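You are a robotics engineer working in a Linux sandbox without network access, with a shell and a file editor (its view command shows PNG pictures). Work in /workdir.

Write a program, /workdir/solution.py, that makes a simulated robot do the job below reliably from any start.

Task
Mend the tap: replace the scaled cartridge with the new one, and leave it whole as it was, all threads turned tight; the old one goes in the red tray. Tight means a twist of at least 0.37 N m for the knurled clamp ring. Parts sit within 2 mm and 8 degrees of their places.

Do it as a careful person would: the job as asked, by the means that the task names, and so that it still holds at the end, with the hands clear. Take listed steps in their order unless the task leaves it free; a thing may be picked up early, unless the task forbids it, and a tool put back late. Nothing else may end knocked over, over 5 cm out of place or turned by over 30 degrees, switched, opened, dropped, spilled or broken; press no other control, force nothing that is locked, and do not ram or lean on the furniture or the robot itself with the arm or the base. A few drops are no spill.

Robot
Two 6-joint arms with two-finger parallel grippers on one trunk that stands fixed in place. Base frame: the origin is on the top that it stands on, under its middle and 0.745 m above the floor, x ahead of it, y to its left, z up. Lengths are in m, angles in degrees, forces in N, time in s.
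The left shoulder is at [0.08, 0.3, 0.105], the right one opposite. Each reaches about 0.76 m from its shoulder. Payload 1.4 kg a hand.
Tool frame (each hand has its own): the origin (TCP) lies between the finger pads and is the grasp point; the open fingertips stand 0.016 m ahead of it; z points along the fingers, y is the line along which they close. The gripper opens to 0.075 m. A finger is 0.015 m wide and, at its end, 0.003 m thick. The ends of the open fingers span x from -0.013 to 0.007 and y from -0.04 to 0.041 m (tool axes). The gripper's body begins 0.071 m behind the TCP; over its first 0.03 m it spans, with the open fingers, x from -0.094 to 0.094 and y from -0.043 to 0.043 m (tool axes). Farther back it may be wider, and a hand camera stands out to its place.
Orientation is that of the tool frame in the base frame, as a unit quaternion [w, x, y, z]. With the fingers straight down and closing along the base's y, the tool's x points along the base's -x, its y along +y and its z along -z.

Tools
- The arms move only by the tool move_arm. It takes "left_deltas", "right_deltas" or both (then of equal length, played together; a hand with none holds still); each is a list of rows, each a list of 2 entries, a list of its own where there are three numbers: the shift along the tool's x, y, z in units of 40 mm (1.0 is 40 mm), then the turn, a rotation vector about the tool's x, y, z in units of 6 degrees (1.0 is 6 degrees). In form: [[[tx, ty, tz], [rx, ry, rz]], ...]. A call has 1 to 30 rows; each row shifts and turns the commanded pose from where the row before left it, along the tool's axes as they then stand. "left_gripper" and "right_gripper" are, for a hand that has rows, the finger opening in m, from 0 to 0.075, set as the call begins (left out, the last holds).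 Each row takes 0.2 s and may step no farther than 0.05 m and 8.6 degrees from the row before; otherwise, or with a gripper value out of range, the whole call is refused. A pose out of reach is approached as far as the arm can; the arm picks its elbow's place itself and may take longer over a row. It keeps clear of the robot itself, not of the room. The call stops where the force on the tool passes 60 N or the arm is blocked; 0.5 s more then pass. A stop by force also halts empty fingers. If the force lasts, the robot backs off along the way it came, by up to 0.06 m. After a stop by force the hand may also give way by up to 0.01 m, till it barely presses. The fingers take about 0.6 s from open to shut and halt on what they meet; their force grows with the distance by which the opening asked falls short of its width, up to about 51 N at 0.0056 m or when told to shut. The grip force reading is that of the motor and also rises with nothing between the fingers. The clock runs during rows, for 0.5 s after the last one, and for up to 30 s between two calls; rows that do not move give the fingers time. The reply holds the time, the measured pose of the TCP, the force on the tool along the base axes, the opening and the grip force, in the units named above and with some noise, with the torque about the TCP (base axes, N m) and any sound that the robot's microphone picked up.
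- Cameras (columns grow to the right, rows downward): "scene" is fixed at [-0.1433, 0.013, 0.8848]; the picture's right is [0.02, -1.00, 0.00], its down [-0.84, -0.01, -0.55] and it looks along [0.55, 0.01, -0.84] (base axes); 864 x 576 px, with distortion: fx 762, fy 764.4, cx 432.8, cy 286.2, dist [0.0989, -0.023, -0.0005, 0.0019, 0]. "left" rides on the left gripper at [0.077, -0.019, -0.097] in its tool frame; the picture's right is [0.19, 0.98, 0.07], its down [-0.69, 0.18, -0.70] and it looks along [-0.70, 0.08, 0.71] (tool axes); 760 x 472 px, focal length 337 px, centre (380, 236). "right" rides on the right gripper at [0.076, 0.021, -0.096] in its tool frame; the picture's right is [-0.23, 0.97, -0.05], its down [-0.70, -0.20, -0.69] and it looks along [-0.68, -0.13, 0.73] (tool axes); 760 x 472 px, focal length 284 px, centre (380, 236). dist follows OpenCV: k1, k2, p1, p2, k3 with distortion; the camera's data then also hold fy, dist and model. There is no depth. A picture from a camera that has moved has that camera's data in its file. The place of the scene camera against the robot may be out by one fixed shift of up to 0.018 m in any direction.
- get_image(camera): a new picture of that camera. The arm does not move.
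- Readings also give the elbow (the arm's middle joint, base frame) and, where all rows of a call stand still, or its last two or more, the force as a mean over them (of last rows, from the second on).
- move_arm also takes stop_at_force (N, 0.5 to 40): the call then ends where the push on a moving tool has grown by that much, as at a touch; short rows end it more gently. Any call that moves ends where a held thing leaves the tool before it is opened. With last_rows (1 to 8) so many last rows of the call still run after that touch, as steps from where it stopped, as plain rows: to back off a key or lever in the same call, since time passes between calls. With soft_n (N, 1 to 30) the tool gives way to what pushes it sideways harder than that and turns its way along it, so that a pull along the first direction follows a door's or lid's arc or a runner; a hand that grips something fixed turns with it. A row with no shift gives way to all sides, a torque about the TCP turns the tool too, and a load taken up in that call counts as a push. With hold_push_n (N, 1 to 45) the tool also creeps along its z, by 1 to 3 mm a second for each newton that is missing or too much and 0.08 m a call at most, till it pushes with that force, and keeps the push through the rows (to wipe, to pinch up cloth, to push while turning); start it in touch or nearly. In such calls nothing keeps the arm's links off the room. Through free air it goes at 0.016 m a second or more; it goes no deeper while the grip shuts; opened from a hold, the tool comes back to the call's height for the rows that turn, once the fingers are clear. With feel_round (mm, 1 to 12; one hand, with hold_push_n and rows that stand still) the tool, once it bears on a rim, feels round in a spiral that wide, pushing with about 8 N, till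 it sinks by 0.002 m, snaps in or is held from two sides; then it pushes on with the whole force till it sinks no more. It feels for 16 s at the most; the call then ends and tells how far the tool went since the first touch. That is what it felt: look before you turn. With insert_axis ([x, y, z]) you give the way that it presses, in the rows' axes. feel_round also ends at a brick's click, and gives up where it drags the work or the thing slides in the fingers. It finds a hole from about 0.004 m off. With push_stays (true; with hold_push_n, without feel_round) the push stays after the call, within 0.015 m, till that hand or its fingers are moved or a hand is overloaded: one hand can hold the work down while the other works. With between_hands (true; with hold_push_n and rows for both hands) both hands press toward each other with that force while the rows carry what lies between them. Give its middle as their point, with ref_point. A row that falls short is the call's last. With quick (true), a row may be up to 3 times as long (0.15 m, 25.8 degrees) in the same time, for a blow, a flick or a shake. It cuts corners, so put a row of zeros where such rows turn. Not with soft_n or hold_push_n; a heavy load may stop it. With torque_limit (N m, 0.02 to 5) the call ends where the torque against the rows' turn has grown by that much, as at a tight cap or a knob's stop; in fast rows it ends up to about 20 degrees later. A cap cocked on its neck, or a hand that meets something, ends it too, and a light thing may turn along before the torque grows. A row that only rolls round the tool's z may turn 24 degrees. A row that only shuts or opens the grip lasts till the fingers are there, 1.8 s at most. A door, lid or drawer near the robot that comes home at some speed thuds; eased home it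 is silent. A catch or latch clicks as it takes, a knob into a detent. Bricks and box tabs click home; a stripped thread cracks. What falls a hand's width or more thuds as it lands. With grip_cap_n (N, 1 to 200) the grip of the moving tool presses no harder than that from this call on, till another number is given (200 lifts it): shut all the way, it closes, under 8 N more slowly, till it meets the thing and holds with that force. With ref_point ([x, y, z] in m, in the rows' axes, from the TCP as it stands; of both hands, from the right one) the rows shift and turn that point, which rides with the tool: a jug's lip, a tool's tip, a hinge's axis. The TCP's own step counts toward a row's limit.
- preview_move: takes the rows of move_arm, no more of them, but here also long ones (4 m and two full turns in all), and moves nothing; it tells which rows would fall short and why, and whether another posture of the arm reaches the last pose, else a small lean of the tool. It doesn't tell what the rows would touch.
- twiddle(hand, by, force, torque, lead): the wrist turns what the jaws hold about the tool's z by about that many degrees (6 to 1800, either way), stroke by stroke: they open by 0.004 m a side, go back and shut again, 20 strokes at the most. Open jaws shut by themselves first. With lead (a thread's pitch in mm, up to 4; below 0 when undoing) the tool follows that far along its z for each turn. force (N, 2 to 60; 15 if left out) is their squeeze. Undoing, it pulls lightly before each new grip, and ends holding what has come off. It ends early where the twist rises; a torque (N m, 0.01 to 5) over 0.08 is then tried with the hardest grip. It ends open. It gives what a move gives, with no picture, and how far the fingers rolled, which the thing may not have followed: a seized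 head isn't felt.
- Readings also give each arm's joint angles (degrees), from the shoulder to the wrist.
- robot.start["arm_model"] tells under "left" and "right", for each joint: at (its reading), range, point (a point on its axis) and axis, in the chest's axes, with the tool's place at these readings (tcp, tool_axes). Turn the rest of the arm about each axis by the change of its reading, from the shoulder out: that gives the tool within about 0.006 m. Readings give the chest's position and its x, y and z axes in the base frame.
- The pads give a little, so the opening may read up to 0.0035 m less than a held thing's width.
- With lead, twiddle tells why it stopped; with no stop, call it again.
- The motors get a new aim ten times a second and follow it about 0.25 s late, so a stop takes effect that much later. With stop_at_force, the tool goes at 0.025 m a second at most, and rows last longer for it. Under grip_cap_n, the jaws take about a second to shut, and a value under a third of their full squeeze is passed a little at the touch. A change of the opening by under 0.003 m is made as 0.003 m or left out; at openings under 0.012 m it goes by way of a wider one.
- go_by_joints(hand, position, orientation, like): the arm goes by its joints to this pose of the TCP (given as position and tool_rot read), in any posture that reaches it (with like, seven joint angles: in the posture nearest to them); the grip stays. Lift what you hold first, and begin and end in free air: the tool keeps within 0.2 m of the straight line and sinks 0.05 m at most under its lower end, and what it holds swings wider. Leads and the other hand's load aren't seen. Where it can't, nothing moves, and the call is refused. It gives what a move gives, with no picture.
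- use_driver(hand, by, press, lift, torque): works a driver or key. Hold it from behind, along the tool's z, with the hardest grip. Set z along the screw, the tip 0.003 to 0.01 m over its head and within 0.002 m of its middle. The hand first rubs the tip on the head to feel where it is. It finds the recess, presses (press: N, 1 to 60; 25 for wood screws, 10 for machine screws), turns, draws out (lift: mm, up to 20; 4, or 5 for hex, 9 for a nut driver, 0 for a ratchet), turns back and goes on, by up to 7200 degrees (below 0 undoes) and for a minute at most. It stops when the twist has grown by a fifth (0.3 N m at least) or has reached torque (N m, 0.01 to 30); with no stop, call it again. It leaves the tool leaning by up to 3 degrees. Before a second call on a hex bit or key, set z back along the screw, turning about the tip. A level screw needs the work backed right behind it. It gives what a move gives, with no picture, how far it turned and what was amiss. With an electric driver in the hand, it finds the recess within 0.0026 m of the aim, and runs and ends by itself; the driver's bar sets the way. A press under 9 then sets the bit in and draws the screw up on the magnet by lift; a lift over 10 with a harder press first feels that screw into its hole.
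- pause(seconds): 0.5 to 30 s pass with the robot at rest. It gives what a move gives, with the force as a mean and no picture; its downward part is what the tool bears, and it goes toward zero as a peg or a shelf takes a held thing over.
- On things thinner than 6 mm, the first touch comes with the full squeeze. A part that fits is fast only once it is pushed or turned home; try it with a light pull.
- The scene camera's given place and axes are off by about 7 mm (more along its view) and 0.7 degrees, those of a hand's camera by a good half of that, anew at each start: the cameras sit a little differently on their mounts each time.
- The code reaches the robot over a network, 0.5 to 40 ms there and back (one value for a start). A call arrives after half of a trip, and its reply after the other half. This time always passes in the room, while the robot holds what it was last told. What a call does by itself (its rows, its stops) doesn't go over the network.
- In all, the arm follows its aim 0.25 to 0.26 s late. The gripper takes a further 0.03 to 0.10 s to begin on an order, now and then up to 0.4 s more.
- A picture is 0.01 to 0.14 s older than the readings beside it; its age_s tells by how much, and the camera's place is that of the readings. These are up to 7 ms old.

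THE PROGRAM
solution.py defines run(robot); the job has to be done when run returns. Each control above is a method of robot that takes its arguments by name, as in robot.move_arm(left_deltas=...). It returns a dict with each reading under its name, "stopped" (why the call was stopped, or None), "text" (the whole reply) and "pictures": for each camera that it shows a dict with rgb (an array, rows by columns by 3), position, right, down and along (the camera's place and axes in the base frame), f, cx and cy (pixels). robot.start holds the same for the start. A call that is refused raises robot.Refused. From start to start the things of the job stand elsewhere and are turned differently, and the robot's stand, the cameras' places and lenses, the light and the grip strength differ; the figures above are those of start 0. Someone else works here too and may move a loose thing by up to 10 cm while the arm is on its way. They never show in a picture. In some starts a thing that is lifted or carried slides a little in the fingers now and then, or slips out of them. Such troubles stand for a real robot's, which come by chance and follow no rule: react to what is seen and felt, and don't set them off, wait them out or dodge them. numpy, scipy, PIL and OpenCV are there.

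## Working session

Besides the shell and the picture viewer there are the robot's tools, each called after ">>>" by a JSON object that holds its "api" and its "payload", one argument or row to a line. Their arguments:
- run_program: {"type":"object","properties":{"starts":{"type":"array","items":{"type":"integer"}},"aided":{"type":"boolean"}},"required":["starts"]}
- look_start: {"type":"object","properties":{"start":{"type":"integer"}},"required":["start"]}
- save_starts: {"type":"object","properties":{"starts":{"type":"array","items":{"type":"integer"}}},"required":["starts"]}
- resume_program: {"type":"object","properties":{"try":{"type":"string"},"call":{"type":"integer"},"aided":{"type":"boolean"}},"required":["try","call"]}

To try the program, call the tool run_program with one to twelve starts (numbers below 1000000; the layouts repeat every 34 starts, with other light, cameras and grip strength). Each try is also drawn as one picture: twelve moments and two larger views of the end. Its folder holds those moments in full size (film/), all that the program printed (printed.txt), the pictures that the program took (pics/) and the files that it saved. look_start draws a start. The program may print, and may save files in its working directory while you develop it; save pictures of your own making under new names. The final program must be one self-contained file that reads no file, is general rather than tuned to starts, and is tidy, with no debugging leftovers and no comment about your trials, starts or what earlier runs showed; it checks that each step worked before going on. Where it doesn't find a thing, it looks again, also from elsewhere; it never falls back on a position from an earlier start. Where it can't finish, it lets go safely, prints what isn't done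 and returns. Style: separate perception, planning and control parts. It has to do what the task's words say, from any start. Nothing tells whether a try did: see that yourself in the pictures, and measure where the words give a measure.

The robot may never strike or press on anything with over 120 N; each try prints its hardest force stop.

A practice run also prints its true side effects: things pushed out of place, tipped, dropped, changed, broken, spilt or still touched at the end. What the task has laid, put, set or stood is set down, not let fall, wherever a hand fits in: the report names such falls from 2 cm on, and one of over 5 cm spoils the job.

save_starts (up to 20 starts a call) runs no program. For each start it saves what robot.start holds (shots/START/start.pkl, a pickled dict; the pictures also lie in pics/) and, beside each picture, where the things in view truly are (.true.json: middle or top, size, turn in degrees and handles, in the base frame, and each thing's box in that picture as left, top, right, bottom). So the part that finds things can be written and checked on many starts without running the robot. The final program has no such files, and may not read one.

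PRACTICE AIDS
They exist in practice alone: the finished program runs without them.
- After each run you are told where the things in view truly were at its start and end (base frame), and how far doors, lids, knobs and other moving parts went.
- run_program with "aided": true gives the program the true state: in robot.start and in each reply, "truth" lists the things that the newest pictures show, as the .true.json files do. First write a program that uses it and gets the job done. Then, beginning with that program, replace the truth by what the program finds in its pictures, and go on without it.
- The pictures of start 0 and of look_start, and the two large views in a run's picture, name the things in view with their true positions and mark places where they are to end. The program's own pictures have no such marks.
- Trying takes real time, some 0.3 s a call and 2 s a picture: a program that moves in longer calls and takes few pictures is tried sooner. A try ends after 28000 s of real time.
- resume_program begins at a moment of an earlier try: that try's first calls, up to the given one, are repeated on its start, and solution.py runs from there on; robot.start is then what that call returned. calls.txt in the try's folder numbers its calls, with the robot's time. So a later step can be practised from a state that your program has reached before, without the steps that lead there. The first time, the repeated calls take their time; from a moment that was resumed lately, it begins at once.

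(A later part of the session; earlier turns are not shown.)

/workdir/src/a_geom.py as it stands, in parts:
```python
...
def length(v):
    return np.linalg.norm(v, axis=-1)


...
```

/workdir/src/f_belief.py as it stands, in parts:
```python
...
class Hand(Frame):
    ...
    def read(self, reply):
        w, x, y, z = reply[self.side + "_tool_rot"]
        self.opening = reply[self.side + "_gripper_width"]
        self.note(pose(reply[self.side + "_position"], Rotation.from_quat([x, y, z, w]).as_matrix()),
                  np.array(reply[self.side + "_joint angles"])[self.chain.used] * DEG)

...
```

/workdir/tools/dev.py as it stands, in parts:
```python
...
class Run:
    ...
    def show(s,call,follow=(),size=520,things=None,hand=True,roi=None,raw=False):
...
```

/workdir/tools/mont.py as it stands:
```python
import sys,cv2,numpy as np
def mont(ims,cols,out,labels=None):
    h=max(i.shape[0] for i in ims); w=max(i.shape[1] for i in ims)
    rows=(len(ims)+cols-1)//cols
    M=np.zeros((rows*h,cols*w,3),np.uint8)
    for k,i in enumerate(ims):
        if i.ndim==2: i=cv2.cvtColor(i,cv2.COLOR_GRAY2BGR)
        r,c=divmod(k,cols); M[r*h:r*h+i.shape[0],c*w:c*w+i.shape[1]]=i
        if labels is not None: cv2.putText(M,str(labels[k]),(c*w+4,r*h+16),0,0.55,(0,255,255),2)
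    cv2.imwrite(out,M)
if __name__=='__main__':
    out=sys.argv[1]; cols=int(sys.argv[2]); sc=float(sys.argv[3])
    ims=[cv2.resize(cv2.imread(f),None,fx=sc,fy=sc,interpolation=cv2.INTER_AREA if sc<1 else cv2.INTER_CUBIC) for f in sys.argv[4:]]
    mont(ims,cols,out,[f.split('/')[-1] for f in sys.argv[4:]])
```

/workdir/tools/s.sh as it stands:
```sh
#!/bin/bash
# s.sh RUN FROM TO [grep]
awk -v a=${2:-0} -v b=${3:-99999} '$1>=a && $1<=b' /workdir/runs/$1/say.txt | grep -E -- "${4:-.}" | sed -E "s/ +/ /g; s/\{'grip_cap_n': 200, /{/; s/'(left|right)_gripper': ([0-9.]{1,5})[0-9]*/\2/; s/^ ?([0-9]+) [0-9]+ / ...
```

```bash
cd /workdir; tools/s.sh 019_start0 24 38 | cut -c1-150; echo; tools/s.sh 019_start3 168 193 'bear|cartridge|##|offset' | cut -c1-175
```

```text
24 l 1 [328.7 40.7 163.8] w36.9 g51 F [0 2 -10] Tz-0.06 
24 bear {'up': 10.0} miss [0.6 -0.1 0.5 0.1 -0.1 0.0] ontap[0.7 0.3 1.8 0 -0.3 -0.1]
25 l 1 [328.9 40.5 164.4] w36.9 g51 F [-1 2 -15] Tz-0.06 
25 bear {'up': 13.0} miss [0.8 -0.3 0.6 0.1 -0.1 0.0] ontap[0.8 0.6 2.4 0 -0.3 -0.1]
26 l 1 [329.0 40.6 165.5] w36.9 g51 F [6 -4 -10] Tz0.01 
26 bear {'up': 16.0} miss [0.9 -0.3 1.1 -0.1 -0.2 0.1] ontap[0.7 0.7 3.4 0.2 -0.4 -0.0]
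27 l 2 [334.6 33.2 222.2] w36.9 g52 F [4 -2 1] Tz-0.03 ## heard: pop
27 bear {'up': 19.0} miss [1.0 -6.8 57.2 -7.0 -7.0 -0.6] ontap[3.8 14.6 57.2 9.8 -1.5 -0.3]
28 l 3 [326.4 42.1 216.4] w36.9 g51 F [-3 3 -5] Tz-0.02 
29 see l tap 0.49/0.50 n49 d[-0.4 -0.3 0.6 0.1 0 -0.0] err[-9 9 -3 0]
29 see l lever 0.39/0.42 n205 d[-0.1 0.9 0.4 1.4 0.1 -0.8] held[5.3 0.2 13.9 -0.3 20.3 -0.1] ontap[1.7 -0.1 54.8 0.6 -0.3 -0.9] TRUE[1 -2 55 0 0 0]
29 >park left lever
29 >set_down left lever _ grey tray
30 l 11 [415.4 371.1 68.0] w36.9 g51 F [-3 -0 -1] Tz-0.02 
31 see l grey tray 0.81/0.81 n105 d[-3.9 6.0 -3.5 0.7 0.5 0.2] err[-17 14 -3 0]
31 see l lever 0.45/0.47 n206 d[-0.2 -0.1 -0.1 -0.2 0.3 0.1] held[5.4 0.3 14.0 -0.6 20.5 -0.1]
32 l 4 [410.2 371.3 25.6] w36.9 g51 F [0 0 0] Tz0.01 
33 l 4 [410.2 371.5 23.3] w36.9 g51 F [-0 -0 7] Tz0.04 
33 bear {} miss [-0.8 -0.2 6.7 -0.1 0.6 0.0] 
34 l 1 {0.056} [413.9 368.3 25.0] w56.9 g0 F [1 -1 4] Tz0.07 
35 l 4 [415.6 368.6 48.3] w56.9 g0 F [-3 -1 -1] Tz0.01 
36 l 4 [392.3 359.4 70.8] w56.9 g0 F [3 1 1] Tz-0.01 
37 see l lever False 0.28/0.29 n209 d[0.0 0 0 0 0 0.0] err[-15 14 24 1]
37 !! TROUBLE Missing the lever is not where it was
37 >withdraw
37 >clear_view
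37 >stop_helping
38 r 3 [333.2 19.5 27.3] w0.0 g34 F [-0 -1 -1] Tz-0.14 

169 see l new cartridge 0.63/0.63 n304 d[0.1 -0.1 0.1 0 -0.1 -0.1] held[25.5 0.1 61.4 -0.1 21.3 -0.0] ontap[0 0 33.3 -0.4 0.3 0.0] TRUE[0 -0 34 0 0 1]
170 see r new cartridge 0.59/0.60 n286 d[-0.5 0 0.2 -0.1 -0.1 -0.0] held[25.5 0.1 61.3 -0.1 21.4 -0.0] ontap[-0.2 -0.2 33.8 -0.5 0.3 0.0] TRUE[0 -0 34 0 0 0]
172 >start_on new cartridge 0
172 test offset 205
173 bear {'up': -2.5} miss [2.0 -0.4 -1.2 0 -0.3 0.2] ontap[-1.1 1.5 29.9 0.3 0 0.2]
173 >push_home new cartridge 32
174 bear {'up': -4.0} miss [0.4 0.2 -1.5 0.1 0 0.0] ontap[-1.3 1.9 23.4 0.3 0.1 0.2]
175 bear {'up': -4.0} miss [0.5 0.4 -0.5 0 0 -0.0] ontap[-1.4 2.0 17.9 0.3 0 0.2]
176 bear {'up': -4.0} miss [0.1 -0.2 -0.2 -0.1 -0.2 -0.0] ontap[-0.7 1.8 12.7 0.5 -0.1 0.1]
177 bear {'up': -4.0} miss [0.4 -0.1 -0.8 0 -0.1 -0.0] ontap[-0.9 2.0 6.9 0.4 0 0.1]
178 bear {'up': -4.0} miss [0.7 0.3 -1.4 0 0 0.1] ontap[-1.3 2.2 0.5 0.3 0 0.2]
179 bear {'up': -4.0} miss [0.3 -1.0 -0.2 0 -0.1 -0.0] ontap[0 1.8 -0.2 0.4 0 0.1]
180 bear {'up': -8.0} miss [0.0 -0.7 -0.7 0 -0.2 -0.1] ontap[-0.5 1.7 -0.7 0.5 0 0.1]
181 bear {'up': -12.0} miss [0.6 0.1 -1.2 0.2 0.2 -0.0] ontap[-1.4 1.8 -1.3 0.1 0.2 0.2]
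182 bear {'up': -16.0} miss [0.3 0.1 -1.6 0.1 0 0.1] ontap[-1.3 1.8 -1.7 0.3 0.1 0.2]
183 bear {'up': -20.0} miss [0.1 0.1 -1.9 0.1 0.1 -0.0] ontap[-1.4 1.5 -2.0 0.2 0.1 0.1]
184 bear {'up': -24.0} miss [-0.2 -0.1 -2.3 0.3 0.2 -0.0] ontap[-1.4 1.0 -2.4 0.1 0.2 0.1]
185 bear {'up': -28.0} miss [-1.2 0.3 -6.7 0.7 0.9 0.0] ontap[-2.4 -0.5 -6.8 -0.5 0.7 0.2]
186 bear {'up': -28.0} miss [-1.2 0.7 -7.1 0.6 1.0 -0.1] ontap[-2.7 -0.5 -7.2 -0.6 0.6 0.1]
187 bear {'up': -32.0} miss [-1.5 0.6 -8.6 0.8 1.1 -0.1] ontap[-2.9 -0.9 -8.7 -0.7 0.9 0.1]
188 >let_go_on_tap new cartridge
189 >back_off new cartridge
192 see l new cartridge 0.61/0.62 n241 d[0.3 -0.7 -1.2 0.1 0.2 0.6] ontap[-0.8 1.8 -1.7 0.7 0.2 0.7] TRUE[0 -0 0 0 0 0]
193 see r new cartridge 0.51/0.51 n239 d[-0.3 -0.4 0.9 0 0.2 0.2] ontap[-1.0 1.4 -0.8 0.7 0.4 0.8] TRUE[0 -0 0 0 0 0]
193 >confirm_seated new cartridge
193 !! TROUBLE Trouble the new cartridge does not sit in its place
```

```bash
cd /workdir && for s in 2 5; do n=$(grep screw_on_ring runs/019_start$s/say.txt | awk '{print $1}'); tools/s.sh 019_start$s $n 400 'ring True|l [12][0-9] \[.*g[1-9]|bear \{\}|!!|0\.0\}' | sed -E 's/.*ontap/ontap/' | cut -c1-120; done
```

```text
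ontap[0.1 -0.8 3.7 0 0 -0.0] TRUE[0 0 4 0 0 110]
201 r 15 {0.0} [352.7 20.7 95.6] w0.0 g34 F [-4 -1 -1] Tz0.03 
205 bear {} miss [2.9 0.8 8.5 0.9 -0.6 0.1] 
ontap[0.1 -0.6 3.7 0.1 -0.3 -0.0] TRUE[0 0 4 0 0 110]
213 l 1 {'grip_cap_n': 16, 0.0} [364.5 123.6 123.6] w49.7 g15 F [-1 1 -1] Tz0.02 
215 bear {} miss [-0.5 1.2 0.8 0.4 -0.4 0.1] 
ontap[0.1 -0.1 2.8 0 -0.1 -0.0] TRUE[-0 -0 4 0 0 -60]
219 l 1 {'grip_cap_n': 16, 0.0} [364.1 122.6 122.6] w49.4 g14 F [-2 1 -0] Tz-0.02 
221 bear {} miss [-0.1 0.3 0.5 0.3 -0.1 0.6] 
ontap[0.0 -0.1 2.1 0.1 -0.1 0.0] TRUE[-0 -0 3 0 0 131]
225 l 1 {'grip_cap_n': 16, 0.0} [364.6 123.4 121.6] w49.6 g14 F [-0 0 0] Tz0.00 
227 bear {} miss [0.7 0.8 0.2 0.2 -0.1 0.3] 
ontap[0.0 -0.1 1.5 0 -0.1 -0.0] TRUE[-0 -0 2 0 0 -40]
231 l 1 {'grip_cap_n': 16, 0.0} [364.1 122.8 121.0] w49.6 g15 F [0 -0 -0] Tz-0.05 
233 bear {} miss [-0.1 -0.3 -0.3 0.5 -0.1 0.1] 
ontap[0.1 -0.1 0.7 0 -0.2 0.0] TRUE[-0 -0 1 0 0 151]
237 l 1 {'grip_cap_n': 16, 0.0} [363.8 122.4 120.2] w49.4 g15 F [-0 1 0] Tz0.01 
239 bear {} miss [0.9 1.1 0.1 0.4 0 0.4] 
ontap[0.0 -0.1 0.1 0 -0.2 -0.0] TRUE[-0 -0 1 0 0 -19]
243 l 1 {'grip_cap_n': 16, 0.0} [364.1 122.8 119.1] w49.7 g14 F [-1 1 -0] Tz-0.05 
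245 bear {} miss [0.7 1.2 -0.9 0.6 0 0.3] 
ontap[0.0 0 -0.3 -0.1 0 -0.0] TRUE[-0 -0 0 0 0 172]
250 l 1 {0.0} [366.6 119.7 118.0] w48.7 g50 F [-2 0 -1] Tz-0.05 
251 bear {} miss [0.5 -0.8 -0.3 -0.2 0 0.7] 
252 bear {} miss [1.0 0.3 -0.2 -0.2 0 0.7] 
253 bear {} miss [0.6 -0.5 -0.3 -0.1 0 0.7] 
254 bear {} miss [1.0 0.1 -0.4 -0.1 0 0.4] 
ontap[0.1 -0.1 -0.4 -0.1 -0.1 0.0] TRUE[-0 -0 0 0 0 163]
259 l 1 {'grip_cap_n': 16, 0.0} [364.1 122.5 119.5] w49.6 g14 F [1 1 -0] Tz0.02 
261 l 22 [374.8 96.0 121.9] w22.3 g0 F [-2 0 -0] Tz0.05 !! stopped in row 16 (left hand): the held thing left the tool; 
262 bear {} miss [25.2 -8.4 5.1 -5.5 0.5 44.6] 
262 !! TROUBLE Trouble stopped in row 16 (left hand): the held thing left the tool; the commanded pose is now the measurawk: cmd. line:1: True|l
awk: cmd. line:1:      ^ syntax error
```

```bash
cd /workdir && tools/s.sh 019_start5 184 200 | cut -c1-150; tools/s.sh 019_start5 150 186 'bear|cartridge True.*ontap|##|offset' | sed -E 's/miss \[[^]]*\]//; s/held\[[^]]*\]//' | cut -c1-150 | head -14; tools/s.sh 019_start2 140 200 'bear|start_on|##|offset' | sed -E 's/miss \[[^]]*\]//' | grep -A4 start_on; cat > /tmp/a.py <<'E'
exec(open('/workdir/tools/dev.py').read())
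r=Run('019_start0')
print([(c,t['centre'][:2]) for c,l in r.looks.items() for t in l['truth'] if 'leaflet' in t['name']])
r5=Run('019_start5'); cs=sorted(r5.looks)[-2:]
print([(c,t['centre'][:2]) for c,l in r5.looks.items() for t in l['truth'] if 'grey' in t['name']][:14])
mont([r.show(37,things=['lever'],size=500)]+[r5.show(c,['ring'],size=700) for c in cs],3,'view/a.png')
E
python3 /tmp/a.py
```

```text
184 l 2 [255.0 196.3 138.7] w7.9 g56 F [-1 -1 29] Tz-0.01 
184 bear {'up': -32.0} miss [-1.3 0.3 -5.1 0.7 0.6 -0.3] ontap[-2.5 -1.0 -5.3 -0.4 0.6 -0.2]
185 l 3 [256.9 195.9 143.4] w7.9 g56 F [-0 -1 4] Tz-0.02 
185 >let_go_on_tap new cartridge
186 l 1 {0.028} [257.0 196.2 143.3] w28.1 g0 F [0 -1 2] Tz0.02 
186 >back_off new cartridge
187 l 3 [257.3 196.9 164.8] w28.1 g0 F [-3 1 -3] Tz0.01 
188 l 3 {0.075} [234.0 198.9 180.6] w74.4 g0 F [3 -1 2] Tz-0.05 
189 see l tap 0.58/0.58 n594 d[0.5 0.3 0.2 0.2 0.1 -0.5] err[13 -1 3 -1]
189 see l new cartridge 0.49/0.50 n272 d[0.4 -1.3 -1.4 -0.3 0.1 0.1] ontap[-0.9 1.5 -1.9 0.6 -0.3 0.2] TRUE[-1 1 0 0 0 0]
190 see r tap 0.58/0.57 n783 d[0.1 0 0.1 0 0.0 0.0] err[13 -1 3 -1]
190 see r new cartridge 0.53/0.53 n272 d[0.2 -0.9 1.4 0 0.2 -0.0] ontap[-0.9 0.8 -0.9 0.5 -0.1 0.2] TRUE[-1 1 0 0 0 0]
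190 >confirm_seated new cartridge
190 >attempt put_on clamp ring 4
190 >put_on clamp ring 4
190 >fetch clamp ring
190 >grasp left clamp ring _
191 l 14 {0.075} [227.8 428.5 57.7] w74.4 g0 F [0 -0 2] Tz-0.01 
192 see l clamp ring 0.54/0.55 n187 d[-6.1 -6.8 0.2 -0.4 0.4 0.9] err[31 3 1 0]
193 l 2 [218.0 429.5 57.9] w74.4 g0 F [2 1 -0] Tz0.03 
194 l 4 {0.074} [216.7 453.0 30.1] w74.4 g0 F [1 -1 1] Tz0.03 
195 see l clamp ring 0.11/0.45 n201 d[-10.7 -22.2 1.5 0.3 -0.2 0.0] err[16 2 3 0]
196 l 3 [213.9 452.2 31.8] w73.9 g0 F [5 -4 15] Tz0.14 
197 l 1 [213.7 452.3 31.6] w73.9 g0 F [4 -2 18] Tz0.16 
198 l 1 [213.7 452.3 31.5] w73.9 g0 F [3 -4 19] Tz0.17 
198 >close_on left clamp ring
199 l 1 {0.0} [190.4 454.4 29.5] w0.0 g42 F [-2 -1 19] Tz0.04 
200 l 1 {0.069} [213.2 459.2 31.3] w68.4 g0 F [2 -2 17] Tz0.06 
200 !! TROUBLE Trouble the fingers did not get hold of the clamp ring
200 >withdraw
200 >clear_view
200 >stop_helping
164 see l new cartridge 0.52/0.52 n300 d[-0.2 -0.2 0.3 -0.1 0.1 -0.6]  ontap[2.5 0.5 49.6 0 0 -0.8] TRUE[2 0 51 0 0 -1]
165 see r new cartridge 0.63/0.63 n282 d[-0.6 -1.4 1.3 -0.1 -0.2 -0.1]  ontap[2.3 -0.5 50.8 -0.3 -0.1 -0.9] TRUE[2 0 51 0 0 -1]
167 see l new cartridge 0.51/0.52 n300 d[0 0 0 0.1 0 -0.2]  ontap[1.3 -0.8 38.6 -0.2 0.2 -0.2] TRUE[1 -1 39 0 0 0]
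168 see r new cartridge 0.63/0.63 n277 d[-0.2 0.4 -0.1 -0.2 0 -0.1]  ontap[1.2 -0.7 38.6 -0.3 0.2 -0.2] TRUE[1 -0 39 0 0 0]
170 test offset 205
171 bear {'up': -2.5}  ontap[-1.5 1.0 29.9 0.3 0 0.2]
172 bear {'up': -4.0}  ontap[-1.1 1.3 23.8 0.4 -0.1 0.1]
173 bear {'up': -4.0}  ontap[-1.0 1.6 17.5 0.2 0 0.2]
174 bear {'up': -4.0}  ontap[-1.2 1.7 10.1 0.1 -0.2 0.2]
175 bear {'up': -4.0}  ontap[-1.2 1.7 3.4 0.2 -0.2 0.4]
176 bear {'up': -4.0}  ontap[-1.2 1.7 -0.4 0.3 -0.2 0.2]
177 bear {'up': -4.0}  ontap[-1.3 1.7 -0.3 0.3 -0.2 0.2]
178 bear {'up': -8.0}  ontap[-1.4 1.7 -0.5 0.3 -0.2 0.2]
179 bear {'up': -12.0}  ontap[-1.8 1.7 -0.7 0.3 -0.1 0.4]
156 >start_on new cartridge 0
156 test offset 205
157 bear {'up': -2.5}  ontap[-1.2 0.2 31.0 0.3 0 0.1]
158 bear {'up': -4.0}  ontap[-0.4 0.5 28.7 0.8 0.1 -0.2]
159 bear {'up': -8.0}  ontap[-1.3 0.5 24.8 0.4 -0.1 0.1]
--
192 >start_on clamp ring 5.411
192 test offset 381
193 bear {'up': -2.5}  ontap[1.1 -0.6 5.6 -0.4 0.1 0.0]
194 bear {'up': -4.0}  ontap[0.7 -0.7 3.8 -0.1 0 -0.0]
[(3, [0.59, 0.073]), (4, [0.59, 0.073]), (6, [0.59, 0.073]), (8, [0.59, 0.073]), (10, [0.59, 0.073]), (12, [0.59, 0.073]), (16, [0.595, 0.08]), (19, [0.595, 0.08]), (29, [0.595, 0.08]), (31, [0.595, 0.08]), (37, [0.595, 0.08])]
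[(3, [0.27, 0.4]), (4, [0.27, 0.4]), (6, [0.27, 0.4]), (8, [0.27, 0.4]), (10, [0.27, 0.4]), (12, [0.27, 0.4]), (16, [0.27, 0.4]), (18, [0.27, 0.4]), (28, [0.27, 0.4]), (30, [0.27, 0.4]), (36, [0.273, 0.406]), (38, [0.273, 0.406]), (40, [0.273, 0.406]), (48, [0.273, 0.406])]
```

View /workdir/view/a.png

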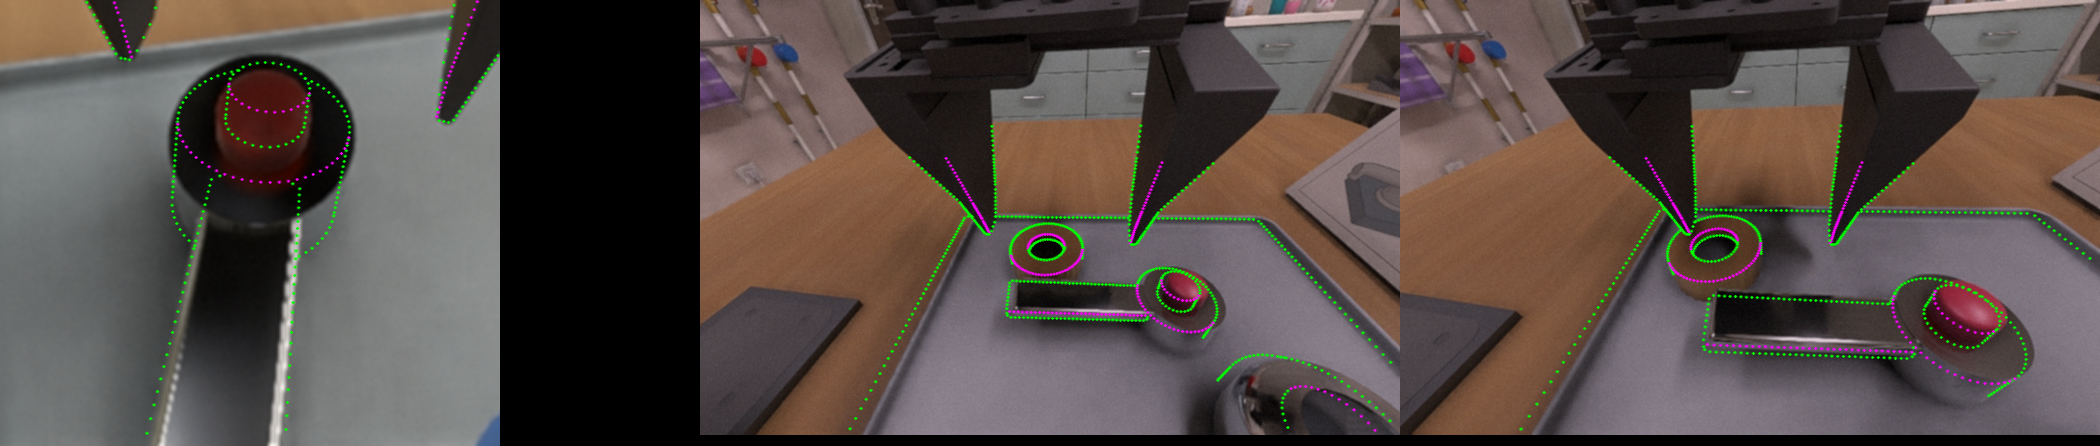

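```bash
cd /workdir && tools/s.sh 019_start5 29 36 | cut -c1-130; cat >> tools/dev.py <<'E'
def moves_of(name,skip=('plug',)):
    r=Run(name); last={}
    for c,l in r.looks.items():
        for t in l['truth'] or []:
            if 'centre' in t and not any(k in t['name'] for k in skip):
                p=np.array(t['centre']); n=t['name']
                if n in last and length(p-last[n][1])>0.004 and p[2]<0.06 and last[n][1][2]<0.06 or (n in last and 'leaflet' in n and length(p-last[n][1])>0.004): print(name,last[n][0],'->',c,n,np.round((p-last[n][1])*1000))
                last[n]=(c,p)
E
python3 -c "
exec(open('/workdir/tools/dev.py').read())
for n in sorted(glob.glob('runs/01[789]*')): moves_of(n[5:])"
```

```text
29 l 9 [294.4 411.8 53.8] w37.2 g56 F [0 -1 -1] Tz0.06 
30 see l grey tray 0.91/0.91 n119 d[2.6 3.7 -0.7 0.1 -0.1 0.1] err[12 -0 5 -1]
30 see l lever 0.51/0.51 n273 d[-0.2 0.2 -0.1 -0.1 0.3 0.4] held[5.9 0.2 15.3 -0.4 21.4 -0.1]
31 l 4 [291.5 412.2 13.4] w37.2 g56 F [-1 -2 -2] Tz0.02 
32 l 4 [291.9 411.6 12.0] w37.2 g56 F [-2 -1 8] Tz-0.01 
32 bear {} miss [-0.4 0 6.5 -0.1 0.1 -0.1] 
33 l 1 {0.056} [293.4 409.6 12.6] w57.1 g0 F [0 -1 9] Tz0.00 
34 l 3 [295.5 410.0 35.7] w57.1 g0 F [-3 -1 -1] Tz0.01 
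35 l 3 [274.4 413.8 59.4] w57.1 g0 F [1 -1 -1] Tz0.04 
36 see l lever 0.58/0.58 n283 d[-4.2 1.5 0.6 0 0.6 0.3] err[16 -1 5 0]
36 >attempt take_off dome
36 >take_off dome
36 >hold_tap
36 >grasp left dome _
017_start0 11 -> 15 mixer leaflet [6. 8. 0.]
017_start0 29 -> 35 mixer lever [ -3.   2. -43.]
017_start0 107 -> 114 knurled clamp ring [  1.   0. -46.]
017_start2 31 -> 37 mixer lever [  0.   1. -43.]
017_start2 51 -> 57 dome cover [  1.   2. -44.]
017_start3 30 -> 36 new cartridge [1. 5. 0.]
017_start3 30 -> 36 mixer lever [  1.   7. -44.]
017_start3 30 -> 36 grey spares tray [0. 6. 0.]
017_start3 50 -> 56 dome cover [  2.   6. -44.]
017_start4 152 -> 159 knurled clamp ring [  0.   1. -49.]
018_start0 12 -> 16 mixer leaflet [7. 8. 0.]
018_start0 98 -> 105 knurled clamp ring [  1.   0. -45.]
018_start0 123 -> 128 orange t-shirt [ 9. -8. -1.]
018_start2 33 -> 39 mixer lever [  1.   4. -43.]
018_start2 54 -> 60 dome cover [  1.   1. -44.]
018_start2 111 -> 117 knurled clamp ring [  0.   3. -45.]
018_start3 29 -> 35 mixer lever [ -1.   2. -43.]
018_start3 29 -> 35 grey spares tray [0. 4. 0.]
018_start3 48 -> 54 dome cover [  1.   5. -44.]
018_start3 111 -> 117 knurled clamp ring [ -1.   1. -44.]
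018_start5 31 -> 37 new cartridge [4. 6. 0.]
018_start5 31 -> 37 mixer lever [ -2.   4. -42.]
018_start5 31 -> 37 grey spares tray [3. 6. 0.]
018_start5 52 -> 58 dome cover [  3.   5. -44.]
018_start5 99 -> 105 knurled clamp ring [ -3.  -1. -43.]
019_start0 12 -> 16 mixer leaflet [5. 7. 0.]
019_start2 31 -> 37 mixer lever [  0.   3. -42.]
019_start2 52 -> 58 dome cover [  1.   1. -45.]
019_start2 100 -> 106 knurled clamp ring [  0.   8. -44.]
019_start3 30 -> 36 new cartridge [0. 4. 0.]
019_start3 30 -> 36 mixer lever [  0.   3. -42.]
019_start3 30 -> 36 grey spares tray [0. 5. 0.]
019_start3 49 -> 55 dome cover [  0.   3. -45.]
019_start3 102 -> 108 knurled clamp ring [  0.   1. -43.]
019_start5 30 -> 36 new cartridge [3. 6. 0.]
019_start5 30 -> 36 mixer lever [ -1.   4. -44.]
019_start5 30 -> 36 grey spares tray [3. 6. 0.]
019_start5 95 -> 101 knurled clamp ring [  2.   5. -42.]
019_start5 190 -> 192 knurled clamp ring [-20.  -2.   0.]
019_start5 192 -> 195 knurled clamp ring [-10.  -1.   0.]
```

```bash
cd /workdir && wc -l src/* && ls tools runs | head -100
```

```text
  124 src/a_geom.py
  153 src/b_shapes.py
  256 src/c_fit.py
  105 src/d_models.py
   98 src/e_arm.py
  201 src/f_belief.py
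  160 src/g_eyes.py
  222 src/h_plan.py
  137 src/i_control.py
  445 src/j_job.py
 1901 total
runs:
003_start0
004_start0
005_start1
005_start10
005_start13
005_start3
005_start4
005_start7
006_start0
007_start0
008_start0
009_start0
010_start0
011_start0
012_start0
013_start0
014_start0
015_start0
016_start0
016_start13
016_start3
016_start7
017_start0
017_start2
017_start3
017_start4
018_start0
018_start2
018_start3
018_start5
019_start0
019_start2
019_start3
019_start5

tools:
calset.py
debug.py
dev.py
ed.py
kin.py
last.py
mont.py
s.sh
short.sh
snap.py
t_find.py
t_plan.py
x2.py
xlib.py
zoom.py
```

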